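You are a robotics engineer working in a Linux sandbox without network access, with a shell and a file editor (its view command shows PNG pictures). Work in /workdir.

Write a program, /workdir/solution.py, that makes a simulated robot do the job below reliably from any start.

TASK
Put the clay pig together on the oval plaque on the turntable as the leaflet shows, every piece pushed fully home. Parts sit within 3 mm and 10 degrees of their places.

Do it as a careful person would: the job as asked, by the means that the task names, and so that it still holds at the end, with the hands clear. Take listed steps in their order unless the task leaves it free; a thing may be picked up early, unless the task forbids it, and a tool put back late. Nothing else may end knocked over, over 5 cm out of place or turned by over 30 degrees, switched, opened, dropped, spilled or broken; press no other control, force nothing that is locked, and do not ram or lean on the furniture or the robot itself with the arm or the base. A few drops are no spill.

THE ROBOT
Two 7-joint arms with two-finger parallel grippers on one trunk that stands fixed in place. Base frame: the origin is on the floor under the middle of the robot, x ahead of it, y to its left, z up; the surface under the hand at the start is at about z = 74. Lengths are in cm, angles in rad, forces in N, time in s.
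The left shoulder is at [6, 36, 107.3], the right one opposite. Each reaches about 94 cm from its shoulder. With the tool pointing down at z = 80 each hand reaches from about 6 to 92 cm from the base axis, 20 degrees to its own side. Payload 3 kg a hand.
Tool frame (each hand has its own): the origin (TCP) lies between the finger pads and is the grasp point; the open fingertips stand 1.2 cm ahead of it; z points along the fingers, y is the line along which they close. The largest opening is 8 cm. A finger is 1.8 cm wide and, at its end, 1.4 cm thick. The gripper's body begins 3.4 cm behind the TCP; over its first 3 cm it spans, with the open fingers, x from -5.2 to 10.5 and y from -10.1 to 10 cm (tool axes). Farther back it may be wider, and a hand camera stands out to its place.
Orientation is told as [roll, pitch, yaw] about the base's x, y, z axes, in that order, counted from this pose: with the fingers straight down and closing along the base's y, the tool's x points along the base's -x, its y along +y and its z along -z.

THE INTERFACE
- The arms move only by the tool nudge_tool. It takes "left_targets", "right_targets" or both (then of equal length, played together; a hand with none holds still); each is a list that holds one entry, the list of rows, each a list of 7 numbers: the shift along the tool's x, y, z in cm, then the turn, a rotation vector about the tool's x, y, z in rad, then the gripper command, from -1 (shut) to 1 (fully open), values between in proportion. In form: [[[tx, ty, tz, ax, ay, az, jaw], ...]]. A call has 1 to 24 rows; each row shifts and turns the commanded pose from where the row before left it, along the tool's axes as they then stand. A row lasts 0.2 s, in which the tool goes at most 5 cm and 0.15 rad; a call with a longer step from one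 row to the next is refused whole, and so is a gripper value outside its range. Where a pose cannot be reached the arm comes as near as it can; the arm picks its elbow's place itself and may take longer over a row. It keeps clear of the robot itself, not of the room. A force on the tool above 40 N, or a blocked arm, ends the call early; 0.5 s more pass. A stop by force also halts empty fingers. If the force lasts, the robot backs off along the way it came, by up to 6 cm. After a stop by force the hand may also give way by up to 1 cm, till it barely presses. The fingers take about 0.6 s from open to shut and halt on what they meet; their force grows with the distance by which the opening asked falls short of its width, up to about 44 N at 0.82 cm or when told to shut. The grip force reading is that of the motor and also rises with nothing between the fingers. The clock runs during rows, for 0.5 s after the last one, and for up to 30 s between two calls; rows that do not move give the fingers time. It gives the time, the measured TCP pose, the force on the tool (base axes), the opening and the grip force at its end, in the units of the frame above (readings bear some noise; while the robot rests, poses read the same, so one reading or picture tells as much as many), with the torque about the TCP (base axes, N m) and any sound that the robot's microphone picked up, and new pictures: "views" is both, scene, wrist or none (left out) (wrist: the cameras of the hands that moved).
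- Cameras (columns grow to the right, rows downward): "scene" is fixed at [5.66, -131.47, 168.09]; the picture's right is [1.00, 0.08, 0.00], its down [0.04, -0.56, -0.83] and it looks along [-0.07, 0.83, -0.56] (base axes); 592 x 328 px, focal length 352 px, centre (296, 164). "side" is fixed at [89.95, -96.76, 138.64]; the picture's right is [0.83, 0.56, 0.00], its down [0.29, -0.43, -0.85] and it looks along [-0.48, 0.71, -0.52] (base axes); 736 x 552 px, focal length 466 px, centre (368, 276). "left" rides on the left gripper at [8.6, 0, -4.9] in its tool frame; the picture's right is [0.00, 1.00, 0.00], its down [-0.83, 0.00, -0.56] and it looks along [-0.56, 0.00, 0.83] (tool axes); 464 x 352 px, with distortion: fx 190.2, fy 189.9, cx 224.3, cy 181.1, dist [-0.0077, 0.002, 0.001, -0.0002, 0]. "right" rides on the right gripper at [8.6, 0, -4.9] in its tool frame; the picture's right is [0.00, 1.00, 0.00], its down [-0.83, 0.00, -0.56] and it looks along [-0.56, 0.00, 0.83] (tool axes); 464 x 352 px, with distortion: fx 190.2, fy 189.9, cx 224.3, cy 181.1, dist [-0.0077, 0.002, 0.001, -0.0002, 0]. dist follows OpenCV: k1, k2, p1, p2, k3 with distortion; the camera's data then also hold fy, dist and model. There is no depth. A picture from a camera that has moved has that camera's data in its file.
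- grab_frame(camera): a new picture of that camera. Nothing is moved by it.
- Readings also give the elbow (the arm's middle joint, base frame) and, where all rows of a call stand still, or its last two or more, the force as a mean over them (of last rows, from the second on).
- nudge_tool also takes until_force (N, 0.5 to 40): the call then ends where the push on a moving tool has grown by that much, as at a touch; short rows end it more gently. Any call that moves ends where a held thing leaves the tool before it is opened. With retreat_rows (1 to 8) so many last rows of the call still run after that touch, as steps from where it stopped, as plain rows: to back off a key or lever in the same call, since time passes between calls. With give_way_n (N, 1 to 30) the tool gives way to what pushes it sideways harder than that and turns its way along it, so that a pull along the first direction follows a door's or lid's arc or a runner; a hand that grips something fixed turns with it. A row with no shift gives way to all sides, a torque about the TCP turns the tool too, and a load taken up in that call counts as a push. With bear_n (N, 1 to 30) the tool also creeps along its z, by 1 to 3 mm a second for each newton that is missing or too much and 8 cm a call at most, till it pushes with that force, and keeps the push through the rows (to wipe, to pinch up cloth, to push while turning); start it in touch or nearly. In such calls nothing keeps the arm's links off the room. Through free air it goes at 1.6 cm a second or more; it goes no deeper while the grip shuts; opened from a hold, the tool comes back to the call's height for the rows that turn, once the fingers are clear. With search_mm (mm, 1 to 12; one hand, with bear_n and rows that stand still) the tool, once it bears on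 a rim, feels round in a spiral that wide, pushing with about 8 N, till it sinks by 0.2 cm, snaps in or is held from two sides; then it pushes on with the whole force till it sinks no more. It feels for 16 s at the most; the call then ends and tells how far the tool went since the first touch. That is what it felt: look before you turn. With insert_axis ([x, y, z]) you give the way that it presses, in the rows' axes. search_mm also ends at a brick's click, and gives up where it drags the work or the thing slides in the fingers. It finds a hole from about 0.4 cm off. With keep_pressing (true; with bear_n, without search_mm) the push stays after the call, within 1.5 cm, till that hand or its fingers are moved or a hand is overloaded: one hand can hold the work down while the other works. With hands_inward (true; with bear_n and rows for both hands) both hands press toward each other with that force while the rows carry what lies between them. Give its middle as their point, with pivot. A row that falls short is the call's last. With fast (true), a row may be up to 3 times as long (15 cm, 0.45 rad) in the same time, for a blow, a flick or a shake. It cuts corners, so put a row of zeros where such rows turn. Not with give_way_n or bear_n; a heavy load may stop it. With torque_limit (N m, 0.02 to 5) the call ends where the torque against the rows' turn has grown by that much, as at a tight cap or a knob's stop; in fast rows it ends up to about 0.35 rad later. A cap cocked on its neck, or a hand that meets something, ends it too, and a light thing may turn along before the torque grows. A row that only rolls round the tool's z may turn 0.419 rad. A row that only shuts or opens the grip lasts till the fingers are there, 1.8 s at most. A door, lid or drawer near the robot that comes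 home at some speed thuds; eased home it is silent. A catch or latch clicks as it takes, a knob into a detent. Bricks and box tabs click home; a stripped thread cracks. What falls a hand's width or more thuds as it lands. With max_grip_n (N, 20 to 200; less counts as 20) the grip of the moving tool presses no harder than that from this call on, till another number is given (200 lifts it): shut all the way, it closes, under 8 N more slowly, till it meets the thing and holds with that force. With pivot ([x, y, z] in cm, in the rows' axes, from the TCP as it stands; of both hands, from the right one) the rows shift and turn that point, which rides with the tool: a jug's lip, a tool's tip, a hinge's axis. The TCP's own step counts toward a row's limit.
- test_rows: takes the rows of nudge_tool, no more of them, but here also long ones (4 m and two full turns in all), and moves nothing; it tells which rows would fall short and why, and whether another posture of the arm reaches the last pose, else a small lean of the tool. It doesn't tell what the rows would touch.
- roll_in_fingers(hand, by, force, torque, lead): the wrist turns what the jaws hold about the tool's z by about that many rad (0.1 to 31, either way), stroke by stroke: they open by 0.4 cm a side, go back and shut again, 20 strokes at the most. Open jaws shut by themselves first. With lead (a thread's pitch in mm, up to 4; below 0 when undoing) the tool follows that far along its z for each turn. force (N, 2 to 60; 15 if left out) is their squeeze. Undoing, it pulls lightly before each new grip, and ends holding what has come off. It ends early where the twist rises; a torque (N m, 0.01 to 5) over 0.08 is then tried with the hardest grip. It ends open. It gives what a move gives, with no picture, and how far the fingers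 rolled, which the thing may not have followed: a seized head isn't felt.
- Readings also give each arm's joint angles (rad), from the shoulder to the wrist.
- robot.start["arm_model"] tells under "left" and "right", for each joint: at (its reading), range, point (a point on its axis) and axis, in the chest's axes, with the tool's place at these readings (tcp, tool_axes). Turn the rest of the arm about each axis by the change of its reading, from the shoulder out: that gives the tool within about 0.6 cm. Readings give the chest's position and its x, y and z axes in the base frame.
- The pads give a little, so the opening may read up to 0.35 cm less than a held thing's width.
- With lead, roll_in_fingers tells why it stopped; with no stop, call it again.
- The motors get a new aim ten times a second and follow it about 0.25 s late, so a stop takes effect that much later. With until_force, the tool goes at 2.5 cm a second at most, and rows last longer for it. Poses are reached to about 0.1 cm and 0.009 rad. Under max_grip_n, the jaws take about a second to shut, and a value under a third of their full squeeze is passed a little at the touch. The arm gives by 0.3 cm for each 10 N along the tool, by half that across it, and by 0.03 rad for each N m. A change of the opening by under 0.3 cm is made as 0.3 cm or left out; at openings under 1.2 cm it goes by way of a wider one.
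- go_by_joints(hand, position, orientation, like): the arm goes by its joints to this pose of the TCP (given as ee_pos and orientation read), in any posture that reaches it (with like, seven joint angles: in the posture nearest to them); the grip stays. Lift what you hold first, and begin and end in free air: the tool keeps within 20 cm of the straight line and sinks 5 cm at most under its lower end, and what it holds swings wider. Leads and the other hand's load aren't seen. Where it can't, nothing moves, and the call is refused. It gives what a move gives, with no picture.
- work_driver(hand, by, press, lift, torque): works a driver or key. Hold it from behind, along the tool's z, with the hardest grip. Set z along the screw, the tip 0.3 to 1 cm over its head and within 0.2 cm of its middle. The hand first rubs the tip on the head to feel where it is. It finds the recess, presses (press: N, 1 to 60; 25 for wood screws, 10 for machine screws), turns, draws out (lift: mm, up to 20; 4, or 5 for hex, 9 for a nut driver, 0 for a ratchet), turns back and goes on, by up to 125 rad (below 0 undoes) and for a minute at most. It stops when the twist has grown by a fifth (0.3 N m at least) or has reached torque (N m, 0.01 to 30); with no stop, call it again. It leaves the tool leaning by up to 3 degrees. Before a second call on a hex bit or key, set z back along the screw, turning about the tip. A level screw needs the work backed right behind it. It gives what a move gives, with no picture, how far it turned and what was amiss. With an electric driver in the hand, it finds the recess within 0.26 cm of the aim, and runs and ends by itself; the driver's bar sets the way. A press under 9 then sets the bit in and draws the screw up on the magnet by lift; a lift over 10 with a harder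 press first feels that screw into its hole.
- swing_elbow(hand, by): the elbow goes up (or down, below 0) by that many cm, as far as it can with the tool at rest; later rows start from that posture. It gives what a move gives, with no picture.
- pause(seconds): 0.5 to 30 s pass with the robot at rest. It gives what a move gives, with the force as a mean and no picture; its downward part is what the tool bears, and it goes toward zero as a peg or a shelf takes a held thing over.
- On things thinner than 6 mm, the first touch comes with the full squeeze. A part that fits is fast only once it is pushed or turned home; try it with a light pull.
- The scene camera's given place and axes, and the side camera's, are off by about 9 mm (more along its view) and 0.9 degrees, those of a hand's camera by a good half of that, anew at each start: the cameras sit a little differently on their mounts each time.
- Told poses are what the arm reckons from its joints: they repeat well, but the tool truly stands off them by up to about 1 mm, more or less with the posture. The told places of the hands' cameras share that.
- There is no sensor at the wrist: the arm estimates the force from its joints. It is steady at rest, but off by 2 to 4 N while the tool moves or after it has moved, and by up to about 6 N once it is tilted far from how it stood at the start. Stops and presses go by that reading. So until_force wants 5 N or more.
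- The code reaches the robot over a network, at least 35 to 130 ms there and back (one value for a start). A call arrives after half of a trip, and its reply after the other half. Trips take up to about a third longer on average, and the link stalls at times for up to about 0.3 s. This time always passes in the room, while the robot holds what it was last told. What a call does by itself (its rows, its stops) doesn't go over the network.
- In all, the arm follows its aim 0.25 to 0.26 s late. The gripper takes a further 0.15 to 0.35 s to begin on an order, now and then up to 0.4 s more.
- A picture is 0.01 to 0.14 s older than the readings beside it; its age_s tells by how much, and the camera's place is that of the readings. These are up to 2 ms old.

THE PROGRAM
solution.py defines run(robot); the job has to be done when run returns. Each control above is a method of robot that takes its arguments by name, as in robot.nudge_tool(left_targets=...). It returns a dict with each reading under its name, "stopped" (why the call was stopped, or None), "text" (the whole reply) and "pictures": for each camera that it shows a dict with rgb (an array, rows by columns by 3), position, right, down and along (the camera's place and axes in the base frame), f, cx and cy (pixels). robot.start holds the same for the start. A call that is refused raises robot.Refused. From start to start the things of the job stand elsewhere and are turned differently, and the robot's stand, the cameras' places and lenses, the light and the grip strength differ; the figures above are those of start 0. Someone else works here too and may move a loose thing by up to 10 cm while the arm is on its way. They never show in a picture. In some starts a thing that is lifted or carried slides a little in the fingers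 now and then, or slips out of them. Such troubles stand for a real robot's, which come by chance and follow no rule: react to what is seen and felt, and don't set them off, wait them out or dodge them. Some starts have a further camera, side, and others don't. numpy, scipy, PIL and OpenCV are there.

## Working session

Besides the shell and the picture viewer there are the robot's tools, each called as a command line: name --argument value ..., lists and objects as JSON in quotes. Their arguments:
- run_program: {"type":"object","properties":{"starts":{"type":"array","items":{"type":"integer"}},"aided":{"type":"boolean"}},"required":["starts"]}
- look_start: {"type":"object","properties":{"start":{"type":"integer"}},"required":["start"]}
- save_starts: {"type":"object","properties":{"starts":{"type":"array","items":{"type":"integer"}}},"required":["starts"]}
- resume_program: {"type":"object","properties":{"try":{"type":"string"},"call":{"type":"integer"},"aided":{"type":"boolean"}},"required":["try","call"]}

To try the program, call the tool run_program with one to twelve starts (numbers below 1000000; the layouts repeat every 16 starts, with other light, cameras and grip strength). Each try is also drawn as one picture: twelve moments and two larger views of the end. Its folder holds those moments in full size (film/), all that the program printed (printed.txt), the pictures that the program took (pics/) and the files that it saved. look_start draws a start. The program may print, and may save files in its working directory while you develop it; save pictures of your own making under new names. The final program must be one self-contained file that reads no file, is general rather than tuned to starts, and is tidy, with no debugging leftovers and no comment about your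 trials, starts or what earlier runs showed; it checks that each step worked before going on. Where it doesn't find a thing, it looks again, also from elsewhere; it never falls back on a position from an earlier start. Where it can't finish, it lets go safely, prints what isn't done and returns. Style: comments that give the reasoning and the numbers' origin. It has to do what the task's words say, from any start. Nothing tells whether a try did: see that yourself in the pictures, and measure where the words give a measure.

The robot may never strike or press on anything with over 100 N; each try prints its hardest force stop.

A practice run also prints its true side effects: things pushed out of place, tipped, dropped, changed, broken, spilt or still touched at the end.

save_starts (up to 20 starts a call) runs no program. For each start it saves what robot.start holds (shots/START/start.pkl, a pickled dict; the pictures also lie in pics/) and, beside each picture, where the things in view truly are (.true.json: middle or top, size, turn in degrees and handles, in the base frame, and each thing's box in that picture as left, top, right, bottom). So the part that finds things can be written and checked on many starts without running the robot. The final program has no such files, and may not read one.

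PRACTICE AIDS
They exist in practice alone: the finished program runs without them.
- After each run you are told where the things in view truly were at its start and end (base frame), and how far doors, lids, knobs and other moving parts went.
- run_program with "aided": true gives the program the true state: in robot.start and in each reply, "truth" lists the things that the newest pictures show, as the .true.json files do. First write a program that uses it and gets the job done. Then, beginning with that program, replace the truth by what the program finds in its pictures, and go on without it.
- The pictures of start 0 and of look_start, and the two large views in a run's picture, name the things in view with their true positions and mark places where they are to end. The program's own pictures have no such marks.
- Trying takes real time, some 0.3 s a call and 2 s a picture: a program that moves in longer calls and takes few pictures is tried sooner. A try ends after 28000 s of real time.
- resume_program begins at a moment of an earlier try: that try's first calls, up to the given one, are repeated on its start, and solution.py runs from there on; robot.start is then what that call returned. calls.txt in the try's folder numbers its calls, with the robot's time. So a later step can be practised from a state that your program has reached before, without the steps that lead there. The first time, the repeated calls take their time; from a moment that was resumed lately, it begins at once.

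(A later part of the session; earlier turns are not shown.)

View /workdir/v/a.png

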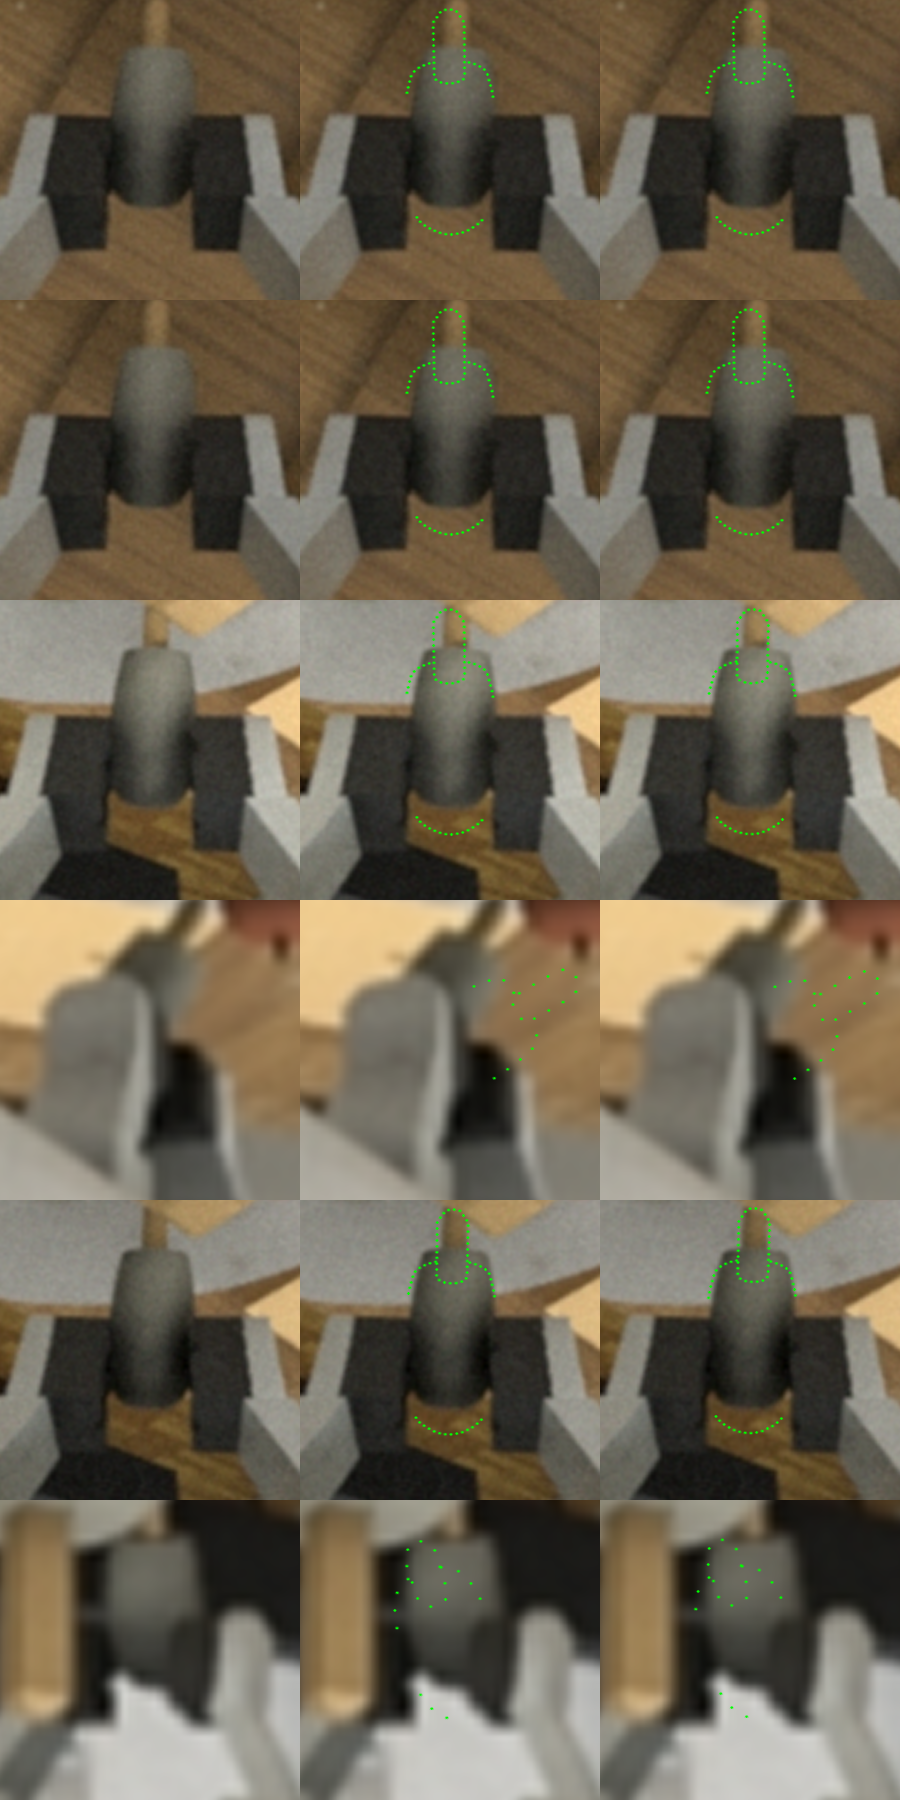

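```bash
cd /workdir && ./lg 028_start91 337 400 -v | cut -c1-220 | grep -v "go_by\|^refit" | head -60; ./lg 028_start91 500 530 -v | cut -c1-220 | grep -v "go_by" | head -30
```

```text
votes arm [109 1] v2
CHECK TRUE [0.4 -0.7 0.6] 6d
== step 5 arm call 337 t 449
-- search_plate []
-- parts 3s missing [] hea[62 34]t0 sno[68 -13]t0 ear[64 -17]t90 ear[71 -8]t90 col[70 28]t0 hat[42 -17]t0 tai[64 -23]t90 arm[55 -4]t90
== step 5 arm call 352 t 469
-- SPIN -20
#353 473.6 l nudge 1r [0 0 0] j1.5 -> [38.0, 33.01, 107.98] F[0.35, -0.41, 0.2] M[-0.16, 0.18, -0.09] g1.47/0.1
#357 483.0 l nudge 5r [0 0 4] j1.5 {'until_force': 8} -> [55.03, 11.94, 82.48] F[0.6, -2.2, 0.9] M[0.15, 0.17, 0.16] g1.47/0.0
#358 484.1 l nudge 3r [0 0 0] j1.5 {'bear_n': 8} -> [55.15, 11.94, 82.09] F[0.03, -0.35, 5.65] M[0.13, 0.14, 0.01] g1.48/0.5
#359 486.3 l nudge 8r [-0.09 4.21 0] j1.5 {'bear_n': 8} -> [59.23, 11.15, 82.09] F[-1.0, -1.5, 9.4] M[-0.18, 0.05, -0.07] g1.47/0.0
#360 487.2 l nudge 2r [0 0 -4] j1.5 -> [59.19, 11.23, 85.73] F[0.7, 1.5, 2.2] M[-0.3, 0.09, -0.07] g1.47/0.0
-- find_pig ['left']
== step 5 arm call 366 t 492
-- inspect ['arm']
confirm arm [53.37 -4.06 83.19] [-0.87 -0.5 0.02] [err arm [0.5 -1 0.8] 6d]
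plan_move 1.1s None
-- make_room [5]
plan_move 0.5s right arm c10.2 w1.7 op3.3 pick el60/az24/cam32 c1.0 seat el60/az-120/cam-30 c1.1
plan_shift 2.8s right arm c13.6 w4.2 op5.8 pick el81/az110/cam110 c1.1 seat el77/az110/cam110 c0.6
#378 525.6 r nudge 1r [0 0 0] j5.8 -> [56.09, -4.85, 91.79] F[-2.55, 1.9, -2.34] M[0.21, -0.02, 0.03] g5.83/0.1
confirm arm [53.17 -4.13 83.19] [-0.86 -0.51 0.02] [err arm [-1.5 -1.7 0.8] 7d]
#383 536.8 r nudge 6r [2.46 0 4.92] j5.8 {'until_force': 8} -> [54.12, -4.37, 83.97] F[-3.4, 0.1, -0.5] M[0.3, -0.17, 0.09] g5.83/0.0
#384 538.4 r nudge 1r [0 0 0] j0.0 -> [54.09, -4.31, 84.07] F[-2.55, 0.44, 1.74] M[0.35, 0.04, 0.13] g2.98/22.4
#385 539.5 r nudge 1r [0 0 0] j5.8 -> [54.12, -4.36, 83.92] F[-2.48, -0.07, -0.16] M[0.35, -0.03, 0.08] g5.78/0.1
#386 540.7 r nudge 3r [-2.46 0 -4.92] j5.8 -> [55.16, -7.39, 88.36] F[-3.0, 0.5, -0.9] M[0.25, -0.19, -0.01] g5.78/0.1
Step 6: the grip on the arm failed
== step 5 arm call 386 t 541
-- search [array([53.37, -4.06, 83.19]), 11]
-- parts 0s missing ['arm'] hea[62 34]t0 sno[68 -13]t0 ear[64 -17]t90 ear[71 -8]t90 col[70 28]t0 hat[42 -17]t0 tai[64 -23]t90
== step 5 arm call 397 t 556
-- search_plate []

refit head 0.74 664 v16 0.2s
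refit snout 0.74 209 v16 0.2s
refit ear 0.75 200 v16 0.1s
refit ear 0.71 184 v16 0.1s
refit collar 0.75 381 v16 0.1s
refit hat 0.81 165 v16 0.1s
refit tail 0.62 244 v16 0.1s
-- parts 4s missing ['arm'] hea[62 34]t0 sno[68 -13]t0 ear[64 -17]t90 ear[71 -8]t90 col[70 28]t0 hat[42 -17]t0 tai[64 -23]t90
== step 5 arm call 501 t 718
-- search_plate []
-- parts 6s missing [] hea[62 34]t0 sno[68 -13]t0 ear[64 -17]t90 ear[71 -8]t90 col[70 28]t0 hat[42 -17]t0 tai[64 -23]t90 arm[54 -4]t90
== step 5 arm call 512 t 735
-- inspect ['arm']
refit arm 0.57 77 v2 0.1s
refit arm 0.61 116 v3 0.5s
refit arm 0.20 127 v3 0.5s
refit arm 0.57 116 v3 0.5s
refit arm 0.61 115 v3 0.1s
confirm arm [54.33 -3.71 83.09] [-0.8 -0.59 -0] [err arm [-0.9 -9.3 -0.2] 90d]
plan_move 1.2s None
-- make_room [5]
plan_shift 1.2s None
plan_shift 1.2s None
plan_slide 0.0s None
Step 6: the arm cannot be got at
== step 5 arm call 524 t 763
-- search [array([54.33, -3.71, 83.09]), 11]
```

View /workdir/runs/028_start91/film.png

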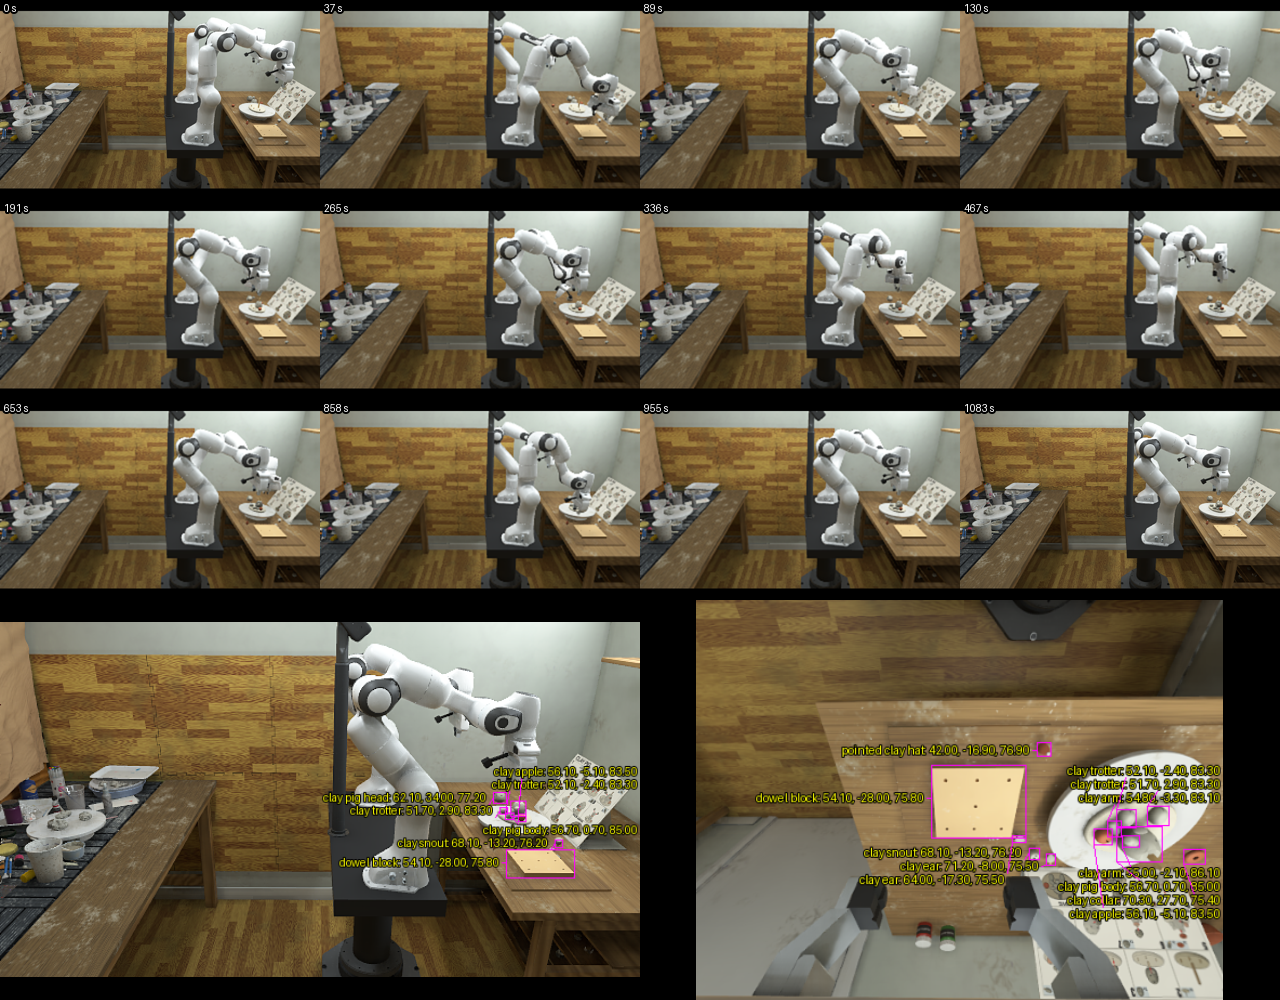

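```bash
cd /workdir && ./lg 028_start87 361 400 -v | cut -c1-220 | grep -v "plan_shift.*None" | head -70; ./lg 028_start87 594 670 -v | cut -c1-220 | grep -v "plan_shift.*None\|go_by\|^refit" | head -60
```

```text
#361 503.9 r go_by -> [37.96, -33.02, 107.97] F[-0.5, 0.9, 0.4] M[0.06, 0.06, -0.07] g2.31/0.0
votes collar [771 4] v2
CHECK TRUE [1.2 1 0.2] 0d
== step 7 tail call 361 t 504
-- inspect ['tail']
#362 506.6 l go_by -> [38.0, 33.06, 108.05] F[-0.8, -0.1, 1.6] M[0.2, -0.06, 0.13] g5.57/0.0
#363 509.1 r go_by -> [50.71, -24.77, 83.35] F[-0.4, 0.8, 0.3] M[-0.08, -0.1, 0.11] g2.31/0.0
#365 511.1 r go_by -> [51.57, -18.46, 82.11] F[-0.2, 0.9, -0.2] M[-0.03, -0.17, 0.04] g2.31/0.1
refit tail 0.67 138 v2 0.1s
refit tail 0.67 139 v2 0.1s
confirm tail [48.88 -24.62 75.57] [-0.56 -0.83 0] [err tail [0.2 -0.3 -0.3] 0d]
plan_move 0.8s None
-- make_room [7]
plan_move 0.4s left tail c10.1 w1.4 op3.0 pick el37/az-4/cam-4 c1.8 seat el55/az-146/cam156 c0.7
plan_shift 1.3s right tail c7.4 w2.5 op4.1 pick el90/az0/cam-14 c0.6 seat el90/az0/cam-74 c0.5
#367 514.6 r nudge 1r [0 0 0] j4.1 -> [51.48, -18.52, 82.09] F[-0.23, 1.01, -0.15] M[-0.01, -0.15, -0.02] g4.11/0.0
#368 517.6 r go_by -> [48.81, -21.37, 81.71] F[-1.1, 0.7, -0.1] M[0.04, -0.08, -0.11] g4.11/0.0
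#369 520.6 r go_by -> [45.88, -23.88, 81.32] F[-0.8, 0.5, 0.5] M[-0.01, 0.0, -0.02] g4.11/0.0
refit tail 0.63 68 v1 0.0s
confirm tail [48.78 -24.63 75.57] [-0.58 -0.81 0] [err tail [-0.8 -0.4 -0.3] 1d]
#371 523.6 r nudge 6r [2.46 0 4.92] j4.1 {'until_force': 8} -> [48.22, -24.48, 76.35] F[-1.5, 0.3, -0.1] M[0.05, 0.04, 0.08] g4.11/0.0
#372 524.8 r nudge 1r [0 0 0] j0.0 -> [48.21, -24.47, 76.36] F[-1.58, 0.6, -0.06] M[0.02, 0.11, 0.02] g0.0/24.4
#373 526.2 r nudge 1r [0 0 0] j4.1 -> [48.2, -24.48, 76.36] F[-1.37, 0.5, -0.21] M[0.03, 0.11, 0.02] g4.09/0.0
#374 527.4 r nudge 3r [-2.46 0 -4.92] j4.1 -> [45.87, -23.92, 81.28] F[0.4, 1.3, -0.7] M[-0.07, 0.09, -0.09] g4.09/0.1
Step 8: the grip on the tail failed
== step 7 tail call 374 t 527
-- search [array([48.88, -24.62, 75.57]), 11]
#375 528.8 r go_by -> [48.56, -24.97, 90.32] F[-1.4, 0.3, -0.4] M[0.0, -0.2, -0.12] g4.09/0.2
#377 531.6 r go_by -> [40.42, -27.65, 88.06] F[-1.4, 0.0, 0.9] M[0.27, -0.15, -0.08] g4.09/0.1
#379 533.4 r go_by -> [40.32, -22.27, 88.03] F[-1.4, 0.9, -0.5] M[0.02, -0.14, 0.11] g4.09/0.1
refit ear 0.00 0 v3 0.0s
refit snout 0.60 56 v3 0.0s
refit ear 0.00 0 v3 0.0s
refit hat 0.86 115 v3 0.1s
-- parts 0s missing [] hea[67 39]t0 sno[64 -10]t0 hat[59 -13]t0 tai[50 -26]t90 ear[69 -16]t90 ear[70 -21]t90
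== step 7 tail call 380 t 533
-- inspect ['tail']
#381 536.0 r go_by -> [44.0, -21.57, 81.03] F[0.4, -0.3, -0.6] M[-0.09, 0.08, 0.03] g4.09/0.0
#383 538.7 r go_by -> [43.94, -23.5, 82.11] F[-1.2, 1.7, -0.9] M[0.0, 0.14, -0.21] g4.09/0.1
refit tail 0.62 111 v2 0.1s
#385 542.5 r go_by -> [48.88, -21.43, 82.22] F[-0.4, 1.4, -1.7] M[-0.11, 0.08, 0.06] g4.09/0.0
#386 545.0 r go_by -> [53.0, -19.35, 82.12] F[-1.0, 1.0, -0.4] M[-0.1, -0.15, -0.14] g4.09/0.1
refit tail 0.58 183 v3 0.4s
refit tail 0.58 181 v3 0.4s
refit tail 0.19 186 v3 0.4s
refit tail 0.58 179 v3 0.4s
refit tail 0.62 191 v3 0.3s
refit tail 0.62 191 v3 0.3s
refit tail 0.24 188 v3 0.3s
refit tail 0.62 191 v3 0.3s
refit tail 0.62 190 v3 0.3s
refit tail 0.62 190 v3 0.3s
refit tail 0.25 186 v3 0.3s
refit tail 0.62 190 v3 0.3s
refit tail 0.58 182 v3 0.1s
confirm tail [50.05 -25.6 75.57] [-0.14 -0.99 0] [err tail [0.3 -0.1 -0.3] 1d]
plan_move 0.8s None
-- make_room [7]
plan_slide 8.8s None
Step 8: the tail cannot be got at
== step 7 tail call 387 t 545
-- search [array([50.05, -25.6 , 75.57]), 11]
#388 560.1 r go_by -> [48.41, -25.26, 90.27] F[-1.0, 1.6, -1.2] M[-0.06, -0.04, -0.13] g4.09/0.0
#390 562.6 r go_by -> [60.77, -30.94, 87.0] F[-1.2, 1.7, 0.3] M[-0.19, 0.07, 0.06] g4.09/0.0
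refit snout 0.66 55 v2 0.0s
refit hat 0.82 78 v2 0.0s
refit ear 0.00 0 v2 0.0s
refit ear 0.59 35 v2 0.0s
-- parts 0s missing [] hea[67 39]t0 sno[64 -10]t0 hat[59 -13]t0 ear[70 -21]t90 tai[50 -26]t90 ear[69 -16]t90
== step 7 tail call 391 t 563
confirm tail [69.03 -15.59 75.57] [-0.01 1 0] [err tail [190 100 -0.3] 173d]
plan_move 0.9s None
-- make_room [7]
plan_shift 0.3s right tail c7.4 w2.5 op4.1 pick el90/az0/cam20 c0.5 seat el90/az0/cam-100 c0.5
plan_shift 0.3s right tail c9.2 w3.6 op5.2 pick el90/az0/cam-180 c0.6 seat el90/az0/cam150 c0.6
plan_shift 0.3s right tail c8.2 w2.5 op4.1 pick el72/az20/cam20 c0.9 seat el72/az-10/cam-10 c0.6
plan_shift 0.3s right tail c7.4 w2.5 op4.1 pick el90/az0/cam20 c0.5 seat el90/az0/cam170 c0.6
plan_shift 0.3s right tail c7.4 w2.5 op4.1 pick el90/az0/cam20 c0.5 seat el90/az0/cam-100 c0.5
plan_slide 4.3s [-0 4 0]
-- push_turntable [array([-0., 4., 0])]
#603 1005.2 r nudge 1r [0 0 0] j5.0 -> [61.85, -14.3, 82.15] F[-0.11, 0.86, 0.42] M[-0.02, -0.08, -0.1] g4.99/0.0
#606 1012.3 r nudge 5r [0 0 4] j5.0 {'until_force': 8} -> [60.13, -10.43, 80.45] F[0.1, 1.6, 0.7] M[-0.14, 0.06, 0.0] g4.99/0.1
#607 1015.3 r nudge 12r [-4.6 -0 0] j5.0 -> [60.16, -6.08, 80.55] F[-0.1, -6.8, 3.2] M[0.16, 0.0, -0.12] g4.99/0.2
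#608 1016.5 r nudge 3r [0.6 0 -4] j5.0 -> [60.11, -6.43, 84.5] F[-2.1, 1.2, -0.4] M[0.07, -0.24, -0.14] g4.99/0.0
-- find_pig ['right']
== step 7 tail call 614 t 1024
plan_move 0.9s None
-- make_room [7]
plan_move 0.3s right tail c9.5 w1.4 op3.0 pick el52/az60/cam60 c1.0 seat el54/az119/cam-157 c0.8
plan_shift 1.4s right tail c8.2 w2.5 op3.2 pick el90/az0/cam20 c0.7 seat el90/az0/cam170 c0.6
#615 1028.7 r nudge 1r [0 0 0] j3.2 -> [70.97, 5.94, 100.5] F[-0.74, 0.97, -0.96] M[-0.01, -0.09, -0.05] g3.19/0.0
confirm tail [69.05 -15.64 75.57] [-0.02 1 0] [err tail [190.2 99.6 -0.3] 172d]
#619 1036.1 r nudge 6r [-2.46 0 4.92] j3.2 {'until_force': 8} -> [69.67, -15.49, 76.4] F[-0.4, 1.3, 0.6] M[-0.07, 0.07, -0.12] g3.19/0.0
#620 1037.1 r nudge 1r [0 0 0] j0.0 -> [69.67, -15.48, 76.39] F[-0.35, 1.33, 0.58] M[-0.07, 0.08, -0.13] g2.71/44.1
#621 1038.5 r nudge 4r [2.46 0 -4.92] j0.0 -> [72.01, -14.59, 81.29] F[1.2, 0.1, -1.9] M[0.07, 0.18, -0.15] g2.71/44.2
load [-1.03 1.03 0.82] [0.34 -0.94 0] [err tail [213.6 108.3 48.7] 173d]
-- lay_down ['right']
load [-1.03 1.03 0.82] [0.34 -0.94 0] [err tail [304.2 102.8 40.6] 22d]
#626 1048.1 r nudge 6r [0 0 5.01] j0.0 {'until_force': 8} -> [79.81, -15.17, 75.51] F[-0.3, 1.1, 0.5] M[-0.05, -0.04, 0.03] g2.71/44.3
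#627 1049.3 r nudge 1r [0 0 0] j4.3 -> [79.81, -15.17, 75.51] F[-0.39, 1.05, 0.51] M[-0.04, -0.04, 0.03] g4.31/0.1
#628 1050.7 r nudge 4r [0 0 -5.01] j4.3 -> [79.78, -15.16, 80.44] F[-1.2, 0.9, -0.3] M[0.07, -0.09, -0.11] g4.31/0.1
== step 7 tail call 628 t 1051
-- push_turntable [array([-0.14, -3.57, 0])]
#631 1056.8 l nudge 1r [0 0 0] j5.0 -> [37.99, 32.98, 107.99] F[2.3, -1.1, 3.38] M[0.15, 0.19, 0.16] g4.97/0.0
#633 1061.7 l nudge 5r [0 0 4] j5.0 {'until_force': 8} -> [60.89, 23.88, 80.48] F[0.4, -0.7, 2.7] M[0.22, -0.07, 0.28] g4.97/0.1
#634 1064.5 l nudge 11r [-4.17 -0 0] j5.0 -> [60.72, 19.89, 80.52] F[0.0, 4.1, 4.9] M[0.12, -0.07, 0.17] g4.97/0.4
#635 1065.7 l nudge 3r [0.6 0 -4] j5.0 -> [60.71, 20.33, 84.49] F[0.5, -0.1, 3.4] M[0.07, -0.03, 0.15] g4.97/0.0
-- find_pig ['left']
== step 7 tail call 641 t 1071
-- inspect ['tail']
confirm tail [80.49 -15.27 74.65] [-0.48 -0.88 -0] [err tail [304.6 103.2 -9.5] 22d]
plan_move 1.1s right tail c9.5 w1.4 op3.0 pick el52/az61/cam61 c0.9 seat el78/az-180/cam-179 c0.8
#651 1092.2 r nudge 1r [0 0 0] j3.0 -> [83.17, -9.2, 81.23] F[-1.38, 0.17, 0.15] M[0.17, -0.25, -0.14] g2.9/0.1
confirm tail [80.47 -15.28 74.65] [-0.49 -0.87 -0] [err tail [304.5 103.2 -9.5] 22d]
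#655 1100.2 r nudge 6r [-3.35 -0 4.36] j3.0 {'until_force': 8} -> [80.28, -15.69, 75.55] F[-0.8, 0.2, 0.0] M[0.3, -0.05, -0.27] g2.9/0.0
#656 1101.2 r nudge 1r [0 0 0] j0.0 -> [80.21, -15.62, 75.56] F[-0.7, 0.25, -0.09] M[0.29, -0.09, -0.27] g1.94/44.2
#657 1102.5 r nudge 1r [0 0 0] j3.0 -> [80.21, -15.63, 75.57] F[-0.69, 0.26, -0.16] M[0.29, -0.09, -0.27] g2.93/0.0
#658 1103.7 r nudge 3r [3.35 0 -4.36] j3.0 -> [80.27, -15.61, 81.03] F[-0.5, -0.1, -0.8] M[0.37, -0.02, -0.18] g2.93/0.0
Step 8: the grip on the tail failed
FINAL body [0 -0 0.3] 0d | apple [-0.4 0 0.8] 0d | trotter [-0.2 0.2 0.3] 0d | trotter [0.2 0.2 0.3] 0d | arm [0.7 -1.9 0.9] 8d | arm [-0.6 -0.6 0.7] 6d | collar [0 -0 0.2] 0d
END 7 1108.0 281.902675161
```

```bash
cd /workdir && cat src/h_plan.py
```

```text
# ----------------------------------------------------------------------------------------------
# Choosing grips
# ----------------------------------------------------------------------------------------------
PAD_MIDDLE = 0.35           # along the tool's z: a pad runs from 0.5 cm behind the TCP to the tip
SLACKS = (1.6, 0.7)         # how much wider than a part the fingers open: with room, and without
PUSH_OPENING = 5.0          # two fingers that far apart push the plate without spinning it
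PUSH_PLAY = 0.6             # between them and its rim as they come down
SPIN_OPENING = 1.5          # of the fingers that turn the plate by its top
STAND_OFF = 2.0             # from a seat's entry to the first touch
LET_GO = 0.8                # how much wider than a part the fingers open to let go of it
AWKWARD = 12.5              # a plan that costs more hangs on the pads' edges: better to shift the part first
TIPS_OVER = 35 * DEG        # a part that is let go no further than this off a way of lying falls into it


@dataclass
class Reach:
    """A tool pose, the pose from which a straight move leads there, and the posture at that one."""
    T: np.ndarray
    entry: np.ndarray
    q: np.ndarray
    opening: float
    run: np.ndarray         # the postures on the way in
    cost: float
    onward: float = 0       # for a place to rest: the cost of taking the part on from there


def grip_styles(upright, contacts, leans):
    """Grips from tool axes [azimuth] and the points midway between the two contacts. A style is a
    lean about the closing line and the spot on the pads that meets the contacts. Returns the tool's
    poses [style, azimuth] and a cost to each style that grows as the spot nears the pad's edge."""
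    spots = [(0, PAD_MIDDLE), (0, 0.62), (0, 0.8), (0.3, 0.62), (-0.3, 0.62), (0.52, 0.82), (-0.52, 0.82)]
    lean, u, w = np.array([(a * DEG, *spot) for a in leans for spot in spots]).T
    rot = upright @ about(1, lean)[:, None]
    tools = pose(rot, contacts - (rot @ np.c_[u, 0 * u, w][:, None, :, None])[..., 0])
    edge = np.minimum(0.9 - np.abs(u), 1.2 - w)
    return tools, (4 * (0.85 - edge) + 0.5 * np.abs(lean) + np.abs(u))[:, None]


def square_grips(kind):
    """Grips for fitting a part, in its own frame: the fingers close across its axis, at its waist.
    Returns the tool's poses [style, azimuth], the width at each azimuth and the costs."""
    size = KINDS[kind]
    azimuths = np.arange(0, 360, 10 if size.width == size.depth else 90) * DEG      # an oval only square
    leans = np.arange(-60, 61, 7.5) if size.width > 5 else np.arange(-172.5, 181, 7.5)
    tools, cost = grip_styles(about(2, azimuths + np.pi / 2) @ TOOL_DOWN, size.waist * EZ, leans)
    # Farther out it holds less well, but the fingers clear the pig better; over the hat, they clear the ears.
    outs = [0, 0.45, 0.85][:1 + (size.stroke == DOWEL) + (kind == "hat")]
    tools = np.concatenate([shifted(tools, out * EZ) for out in outs])
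    cost = np.concatenate([cost + 4.4 * out for out in outs])
    widths = np.hypot(size.width * np.cos(azimuths), size.depth * np.sin(azimuths))
    return tools, widths, cost + (widths > size.width + 0.1) * 2.0


def carrying_grips(part):
    """Grips that only have to carry a part, in the base frame: any two opposite spots of its clay, or
    of the whole of it, will do if the line between them is within the pads' friction (25 degrees)."""
    azimuth, slope = grid(np.arange(0, 360, 10), [0, -20, 20]).T * DEG
    upright = np.tile(about(2, azimuth + np.arctan2(part.T[1, 2], part.T[0, 2])) @ about(0, slope) @ TOOL_DOWN, (2, 1, 1))
    closing, ends = upright[:, :, 1], []
    whole = place(part.T, np.concatenate([solid.points for solid in part.solids]))
    for sign in (1, -1):
        along = sign * closing @ whole.T
        along[:len(slope), len(part.solids[0].points):] = -np.inf
        weights = np.exp((along - along.max(1, keepdims=True)) / 0.02)
        ends.append(weights @ whole / weights.sum(1, keepdims=True))
    skew = angle_between(ends[0] - ends[1], closing)
    keep = skew < 25 * DEG
    keep[len(slope):] &= np.linalg.norm(np.subtract(*np.split(ends[0] - ends[1], 2)), axis=1) > 0.1
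    first, second = ends[0][keep], ends[1][keep]
    tools, cost = grip_styles(upright[keep], (first + second) / 2, np.arange(-45, 46, 9))
    widths = np.ceil(np.sum((first - second) * closing[keep], 1) * 10) / 10
    # Taken end to end, a part tends to swing round till it lies across the fingers.
    cost = cost + 12 * skew[keep] + 3 * np.abs(np.tile(slope, 2)[keep]) + 2.5 * (widths - widths.min())
    for end in (first, second):
        x, _, z = np.moveaxis((inverse(tools) @ np.c_[end, np.ones(len(end))][..., None])[..., :3, 0], -1, 0)
        cost[(np.abs(x) > 0.8) | (z > 1.05) | (z < -0.4)] = np.inf
    for column, width in enumerate(widths):         # nor may the dowel be in the fingers' way
        cost[clearance_to(part, tools[:, column], width + 0.3) < 0, column] = np.inf
    return tools, widths, cost


def tightness(clearance):
    """The cost of passing that near to something."""
    return np.where(clearance > 0.05, 4 * np.exp(-np.maximum(clearance, 0) / 0.35), np.inf)


def clearances(room, tools, gaps, but=()):
    """Room.clearance for a table of poses with an opening to each column."""
    out = np.zeros(tools.shape[:2])
    for gap in np.unique(gaps.round(2)):
        columns = gaps.round(2) == gap
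        some = tools[:, columns].reshape(-1, 4, 4)
        rough = room.distance(place(some, gripper_skin(gap)[::23])).min(1)
        rough[rough > 0] = room.clearance(some[rough > 0], gap, but, floor=0)
        out[:, columns] = rough.reshape(len(tools), -1)
    return out


def posture_costs(arm, tools, wanted):
    """How awkward the best posture is for each of the wanted poses; infinite for the rest."""
    out = np.full(wanted.shape, np.inf)
    for index in zip(*np.nonzero(wanted)):
        q = arm.postures(tools[index], 40)
        if len(q):
            out[index] = arm.awkwardness(q).min()
    return out


def find_reach(rig, hand, T, ways, opening, but=(), daring=0):
    """The best way in to the pose T, of the given shifts from it; None if none is free."""
    arm, shares = rig.arms[hand], np.array([1, 0.7, 0.4, 0.2, 0])[:, None]
    lines = [pose(T[:3, :3], T[:3, 3] + shares * by) for by in ways]
    room = np.array([rig.room.clearance(line, opening, but) for line in lines]) + daring
    costs = tightness(room).mean(1) + tightness(room[:, 0] - 0.6)
    for i in np.argsort(costs)[:np.isfinite(costs).sum()]:
        choice = rig.postures(hand, lines[i][0])
        for q in choice[::max(1, len(choice) // 8)][:5]:
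            run = arm.follow(q, lines[i])
            if run is not None and rig.arm_clearance(hand, run).min() > 0:
                return Reach(T, lines[i][0], q, opening, run, costs[i] + arm.awkwardness(run).max())
    return None


def ways_from_table(T):
    """Up, back along the fingers, between these two, or along the pads."""
    back, along = -T[:3, 2], T[:3, 0]
    return [5.5 * unit(by) for by in (EZ, back, EZ + back, back + 0.5 * along, back - 0.5 * along) if unit(by)[2] > 0.4]


def pick_costs(room, part, tools, widths):
    """For a table of grips on a part that lies in the room: their costs, and how wide to open."""
    by_slack = np.array([tightness(clearances(room, tools, widths + slack, [part])) + 0.8 * i
                         for i, slack in enumerate(SLACKS)])
    # As they close, the fingers must not catch on the edge of the board or the block, which are loose.
    for column, width in enumerate(widths):
        tips = gripper_skin(width)[:2 * len(FINGER_SKIN)]
        by_slack[:, room.distance(place(tools[:, column], tips[tips[:, 2] > 0])).min(1) < 0.05, column] = np.inf
    return by_slack.min(0), np.minimum(widths + np.take(SLACKS, by_slack.argmin(0)), WIDEST)


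@dataclass
class Plan:
    hand: str
    part: Thing
    pick: Reach
    seat: Reach
    width: float
    cost: float


def seating_grips(rig, part, goal):
    """Those of the square grips with which the hand has room at the goal, and the cost of that room."""
    grips, widths, grip_cost = square_grips(part.kind)
    seat_cost = tightness(clearances(rig.room, goal @ grips, widths + LET_GO, [part]) + rig.daring)
    styles = np.isfinite(seat_cost).any(1)
    return grips[styles], widths, grip_cost[styles], seat_cost[styles]


def plan_move(rig, part, goal, choice=None):
    """The cheapest way to pick the part up and set it down at the goal with one grip, or None."""
    size, room = KINDS[part.kind], rig.room
    grips, widths, grip_cost, seat_cost = choice or seating_grips(rig, part, goal)
    if not len(grips):
        return None
    picks, seats = part.T @ grips, goal @ grips
    pick_cost, openings = pick_costs(room, part, picks, widths)
    pick_cost += grip_cost
    # From one azimuth at the pick, the part's symmetry leads to these at the seat.
    count = len(widths)
    offsets = np.arange(0, count, count // (size.turns or count))
    partners = (np.arange(count)[:, None] + offsets) % count
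    seat_wanted = np.isfinite(seat_cost) & np.isfinite(pick_cost)[:, partners].any(2)
    pick_wanted = np.isfinite(pick_cost) & np.isfinite(seat_cost)[:, partners].any(2)
    options = []
    for hand in HANDS:
        first = pick_cost + posture_costs(rig.arms[hand], picks, pick_wanted)
        second = seat_cost + posture_costs(rig.arms[hand], seats, seat_wanted)
        total = first[:, :, None] + second[:, partners]
        options += [(total[s, a, k], hand, s, a, partners[a, k]) for s, a, k in np.argwhere(np.isfinite(total))]
    best, picked, seated = None, {}, {}
    for rough, hand, s, a, b in sorted(options):
        if best is not None and (rough > best.cost or len(picked) + len(seated) > 40):
            break
        if (hand, s, a) not in picked:
            picked[hand, s, a] = find_reach(rig, hand, picks[s, a], ways_from_table(picks[s, a]), openings[s, a], [part])
        if picked[hand, s, a] and (hand, s, b) not in seated:
            seated[hand, s, b] = find_reach(rig, hand, seats[s, b], [(size.stroke + STAND_OFF) * goal[:3, 2]],
                                            widths[b] + LET_GO, [part], rig.daring)
        pick, seat = picked[hand, s, a], seated.get((hand, s, b))
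        if pick and seat:
            cost = max(rough, pick.cost + seat.cost + pick_cost[s, a] + seat_cost[s, b])
            if best is None or cost < best.cost:
                best = Plan(hand, part, pick, seat, widths[a], cost)
    return best


def plan_seat(rig, hand, goal):
    """The best way to the goal for the part that the hand holds, as it now lies in the fingers. That is
    1 mm off the plan, or so, which the gripper's boxes have to spare."""
    load, opening, daring = rig.load[hand], rig.gap(hand) + LET_GO, rig.daring + 0.1
    size, ways = KINDS[load.kind], []
    tools = (goal @ pose(about(2, np.linspace(0, 2 * np.pi, size.turns or 36, endpoint=False))) @ inverse(load.T))[None]
    costs = tightness(clearances(rig.room, tools, np.full(tools.shape[1], opening)) + daring)
    costs = (costs + posture_costs(rig.arms[hand], tools, np.isfinite(costs)) + 0.3 * turn_between(tools, rig.tool(hand)))[0]
    for i in np.argsort(costs)[:np.isfinite(costs).sum()]:
        reach = find_reach(rig, hand, tools[0, i], [(size.stroke + STAND_OFF) * goal[:3, 2]], opening, (), daring)
        ways += [(reach.cost + costs[i], reach)] if reach else []
        if len(ways) > 3:
            break
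    return min(ways, key=lambda way: way[0])[1] if ways else None


def plan_twist(rig, part, angle):
    """A grip on a seated part from which the hand can turn it by that angle about its axis, or None.
    The plan's second reach is where the turn ends."""
    grips, widths, costs = square_grips(part.kind)
    tools = part.T @ pose(about(2, np.linspace(0, angle, 4)))[:, None, None] @ grips
    for stage in tools:
        costs = costs + tightness(clearances(rig.room, stage, widths + LET_GO, [part])) / 2
    options = []
    for hand in HANDS:
        total = costs + posture_costs(rig.arms[hand], tools[0], np.isfinite(costs))
        options += [(total[s, a], hand, s, a) for s, a in np.argwhere(np.isfinite(total))]
    for cost, hand, s, a in sorted(options)[:30]:
        reaches = [find_reach(rig, hand, T, [(DOWEL + STAND_OFF) * part.T[:3, 2]], widths[a] + LET_GO, [part])
                   for T in tools[[0, -1], s, a]]
        run = rig.arms[hand].follow(reaches[0].run[-1], tools[:, s, a]) if all(reaches) else None
        if run is not None and rig.arm_clearance(hand, run).min() > 0:
            return Plan(hand, part, *reaches, widths[a], cost)
    return None


def unhandiness(kind, rot):
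    """How far parts with these axes are from lying in the handiest way; an oval's long axis also has to be level."""
    size = KINDS[kind]
    off = np.abs(np.arccos(np.clip(rot[..., 2, 2], -1, 1)) - size.tilts[0] * DEG)
    return off + (size.width != size.depth) * np.abs(np.arcsin(np.clip(rot[..., 2, size.long_axis], -1, 1)))


def free_spots(room, part):
    """Level places on the table, the board or the block with room all round, and their costs."""
    spots = grid(np.arange(TABLE_FRONT + 9, TABLE_BACK - 9, 2.0), np.arange(TABLE_END + 9, 44, 2.0), [0])
    spots[:, :2] += room.centre
    spots[:, 2] = room.floor(spots)
    spots = spots[(room.floor(spots, 4) == room.floor(spots, -4)) & (room.distance(spots + 6 * EZ) > 4.5)]
    gaps = [room.beyond_plate(spots - share * room.way_back()) - 2 for share in (0, 0.5, 1)]
    gaps += [np.linalg.norm(spots - middle(thing), axis=1) - thing.solids[0].radius
             for thing in room.loose if thing is not part]
    gap = np.min(gaps, 0) - part.solids[0].radius
    costs = 6 * np.exp(-gap / 3) + np.linalg.norm(spots - middle(part), axis=1) / 15
    costs += 1.5 * (spots[:, 2] == BLOCK_Z) * (KINDS[part.kind].stroke == DOWEL)    # a dowel does not show on the block
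    return spots[gap > 2], costs[gap > 2]


def settled(room, kind, T):
    """A part that is let go in the pose T, once it has tipped into the nearest way of lying. In doubt, by up
    to 10 degrees, that is not the handiest one."""
    size, centre, tilt = KINDS[kind], SHAPES[kind][0].middle, angle_between(T[:3, 2], EZ) / DEG
    rest = min(size.tilts, key=lambda way: abs(way - tilt) + 20 * (way == size.tilts[0]))
    rot = turn(unit(np.cross(EZ, T[:3, 2]) + 1e-6 * EX) * (rest - tilt) * DEG) @ T[:3, :3]
    if size.width != size.depth and 0 < rest < 180:     # an oval rolls onto its flatter side
        rot = rot @ about(2, wrap(2 * np.arctan2(rot[2, 1], rot[2, 0]) + np.pi * (1 - size.long_axis)) / 2)
    part = thing_at(kind, pose(rot, place(T, centre) - rot @ centre))
    part.T[2, 3] += room.floor(middle(part)) - place(part.T, skin(part))[:, 2].min()
    return part


def onward_cost(rig, part, goal, choice):
    """Of taking the part to the goal as it lies; if it lies badly, nothing so long as it can be tipped a good way back."""
    off = unhandiness(part.kind, part.T[:3, :3])
    if off < TIPS_OVER:
        plan = plan_move(rig, part, goal, choice)
        return plan.cost if plan else np.inf
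    plan = plan_shift(rig, part)
    left = unhandiness(part.kind, (plan.seat.T @ inverse(plan.pick.T) @ part.T)[:3, :3]) if plan else off
    return 0 if left < off - 60 * DEG else np.inf


def find_rest(rig, hand, part, held, rot, opening, goal=None):
    """A way to put down the part, which has the pose held in the tool's frame, on a free spot, with
    the tool's axes rot but turned about the vertical; if it can be, so that it can go on to the goal.
    Each turn is tried low down and on the block, beside which the palm can get lower than the part."""
    room, lies, found = rig.room, part.T, []
    spots, costs = free_spots(room, part)
    costs = costs + rig.dice.uniform(0, 40 * rig.daring, len(costs))
    order = np.argsort(costs)
    order = np.r_[order[spots[order, 2] != BLOCK_Z][:54:3], order[spots[order, 2] == BLOCK_Z][:14:2]]
    if not len(order):
        return None
    spots, rots = spots[order], about(2, np.arange(0, 360, 30) * DEG) @ rot
    points = place(pose(rots) @ held, skin(part))
    lowest = np.minimum(points[..., 2].min(1), (gripper_skin(opening) @ rot[2]).min() - 0.12)
    tools = pose(rots, spots[:, None] - np.c_[points.mean(1)[:, :2], lowest])
    costs = costs[order, None] + tightness(clearances(room, tools, np.full(len(rots), opening), [part]))
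    costs += posture_costs(rig.arms[hand], tools, np.isfinite(costs))
    levels = [np.where((spots[:, 2:] == BLOCK_Z) == raised, costs, np.inf) for raised in (False, True)]
    options = sorted((cost, level[:, i].argmin(), i) for level in levels for i, cost in enumerate(level.min(0)) if cost < np.inf)
    choice = goal is not None and seating_grips(rig, part, goal)
    for _, spot, i in options:
        reach = find_reach(rig, hand, tools[spot, i], [5 * EZ], opening, [part])
        if reach and choice:
            part.T = settled(room, part.kind, reach.T @ held).T
            reach.onward, part.T = onward_cost(rig, part, goal, choice), lies
        if reach and reach.onward < AWKWARD:
            return reach
        found += [reach] if reach else []
    return min(found, key=lambda reach: reach.onward, default=None)


def tippings(kind, tools, held, opening):
    """For grips on a part, which has the poses held in the tools' frames: the tools' axes after the
    turn about the closing line that best lays it on a top, and how unhandy it then is."""
    leans = np.arange(-99, 100, 4.5) * DEG
    rot = tools[:, None, :3, :3] @ about(1, leans)
    points = np.concatenate([solid.points for solid in SHAPES[kind]])[::3]
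    lowest = (rot[..., 2, :] @ np.swapaxes(place(held, points), 1, 2)).min(-1)
    drop = lowest - (rot[..., 2, :] @ gripper_skin(opening).T).min(-1) + 0.12      # where the hand lands first
    cost = unhandiness(kind, rot @ held[:, None, :3, :3]) + 0.05 * np.abs(leans) + (drop > 0) * (1.5 + 5 * drop)
    return rot[np.arange(len(rot)), cost.argmin(1)], cost.min(1)


def plan_shift(rig, part, goal=None):
    """A way to move the part to a free spot, turned as far toward its handiest way of lying as the
    hand can turn without touching the top; None if there is none."""
    tools, widths, grip_cost = carrying_grips(part)
    costs, openings = pick_costs(rig.room, part, tools, widths)
    options = np.argwhere(np.isfinite(costs + grip_cost))
    costs, helds = (costs + grip_cost)[tuple(options.T)], inverse(tools[tuple(options.T)]) @ part.T
    rots = np.zeros((len(options), 3, 3))
    for some in np.array_split(np.arange(len(options)), len(options) // 100 + 1) if len(options) else ():
        rots[some], unhandy = tippings(part.kind, tools[tuple(options[some].T)], helds[some], widths.max() + LET_GO)
        costs[some] += 12 * unhandy
    hands = sorted(HANDS, key=lambda hand: np.linalg.norm(rig.arms[hand].shoulder - middle(part)))
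    tries = 0
    for i in np.argsort(costs)[:min(600, np.isfinite(costs).sum())]:
        s, a = options[i]
        for hand in hands:
            if tries < 6 and len(rig.postures(hand, tools[s, a])):
                pick = find_reach(rig, hand, tools[s, a], ways_from_table(tools[s, a]), openings[s, a], [part])
                rest = pick and find_rest(rig, hand, part, helds[i], rots[i], widths[a] + LET_GO, goal)
                tries += bool(pick)
                if rest:
                    return Plan(hand, part, pick, rest, widths[a], costs[i])
    return None


def plan_push(rig, by):
    """A push on the plate's rim that slides the turntable by that much: the hand and its reach.
    None if there is none, or if something stands in the turntable's way."""
    room, pushes, steps = rig.room, [], np.linspace(0.25, 1, 4)[:, None] * by
    points = np.concatenate([place(thing.T, skin(thing)) for thing in room.loose + [room.block]])
    under = (PLATE_RADIUS - FOOT_RADIUS) * (points[:, 2] < PLATE_Z - PLATE_THICKNESS - 0.3)
    if (room.beyond_plate(points - steps[:, None]) + under).min() < 1:
        return None
    for hand, half_turn, lean in itertools.product(HANDS, (0, np.pi), (0, -13, 13, -26, 26)):
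        rot = about(2, np.arctan2(by[1], by[0])) @ about(1, lean * DEG) @ about(2, half_turn) @ TOOL_DOWN
        line = pose(rot, room.turntable.T[:3, 3] - 0.4 * EZ - np.arange(14, 19, 0.1)[:, None] * unit(by))
        fingers = place(line, gripper_skin(PUSH_OPENING)[:2 * len(FINGER_SKIN)])
        T = line[np.argmax(room.distance(fingers).min(1) > PUSH_PLAY - 0.2)]
        reach, tools = find_reach(rig, hand, T, [4 * EZ], PUSH_OPENING), pose(rot, T[:3, 3] + steps)
        run = reach and rig.arms[hand].follow(reach.run[-1], tools)
        gaps = []
        for tool, q, part_way in zip(tools, run, steps) if run is not None else ():
            room.slide_turntable(part_way)
            gaps += [room.clearance(tool[None], PUSH_OPENING)[0], rig.arm_clearance(hand, q[None])[0]]
            room.slide_turntable(-part_way)
        if gaps and min(gaps) > 0.2:
            pushes.append((reach.cost + abs(lean) / 15, hand, reach))
    return min(pushes, key=lambda push: push[0])[1:] if pushes else None


def plan_spin(rig, angle):
    """A fingertip's way on the plate, just inside its rim and with the camera outward, that turns the plate
    by that angle: the hand, its reach and the poses on the arc. None if there is none."""
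    room, spins = rig.room, []
    for hand, azimuth in itertools.product(HANDS, np.arange(90, 271, 22.5) * DEG):
        turns = about(2, azimuth + np.linspace(0, angle, int(abs(angle) / 0.1) + 2))
        tools = pose(turns @ about(2, np.pi) @ TOOL_DOWN, room.turntable.T[:3, 3] + turns @ (PLATE_RADIUS - 2, 0, 1.6))
        reach = find_reach(rig, hand, tools[0], [4 * EZ], SPIN_OPENING)
        run = reach and rig.arms[hand].follow(reach.run[-1], tools)
        if (run is not None and rig.arm_clearance(hand, run).min() > 0.2
                and room.clearance(tools, SPIN_OPENING, room.built).min() > 0.2):
            spins.append((reach.cost + rig.arms[hand].awkwardness(run).max(), hand, reach, tools))
    return min(spins, key=lambda spin: spin[0])[1:] if spins else None


def plan_slide(rig, part):
    """The plate overhangs the board, and the palm cannot get down beside it. This finds a short slide of
    the turntable that frees the part, leaves its foot on the board and can be undone."""
    room, options = rig.room, []
    slides = grid([-7.5, -4, 0, 4, 7.5], [-14, -10, -7, -4, 0, 4, 7, 10, 14], [0]) + room.way_back()
    for by in sorted(slides, key=np.linalg.norm):
        length = np.linalg.norm(by)
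        if options and length > options[0][2] + 3:
            break
        if length < 2 or by @ (middle(part) - room.turntable.T[:3, 3]) > 0 or not plan_push(rig, by):
            continue
        room.slide_turntable(by)
        loose, room.loose = room.loose, [part]
        plan = plan_shift(rig, part)
        room.loose = [thing for thing in loose if thing is not part]
        if plan and (np.linalg.norm(room.way_back()) < 2 or plan_push(rig, room.way_back())):
            options.append((plan.cost + 2 * plan.pick.cost + length / 2, by, length))
        room.loose = loose
        room.slide_turntable(-by)
    return min(options, key=lambda option: option[0])[1] if options else None
```

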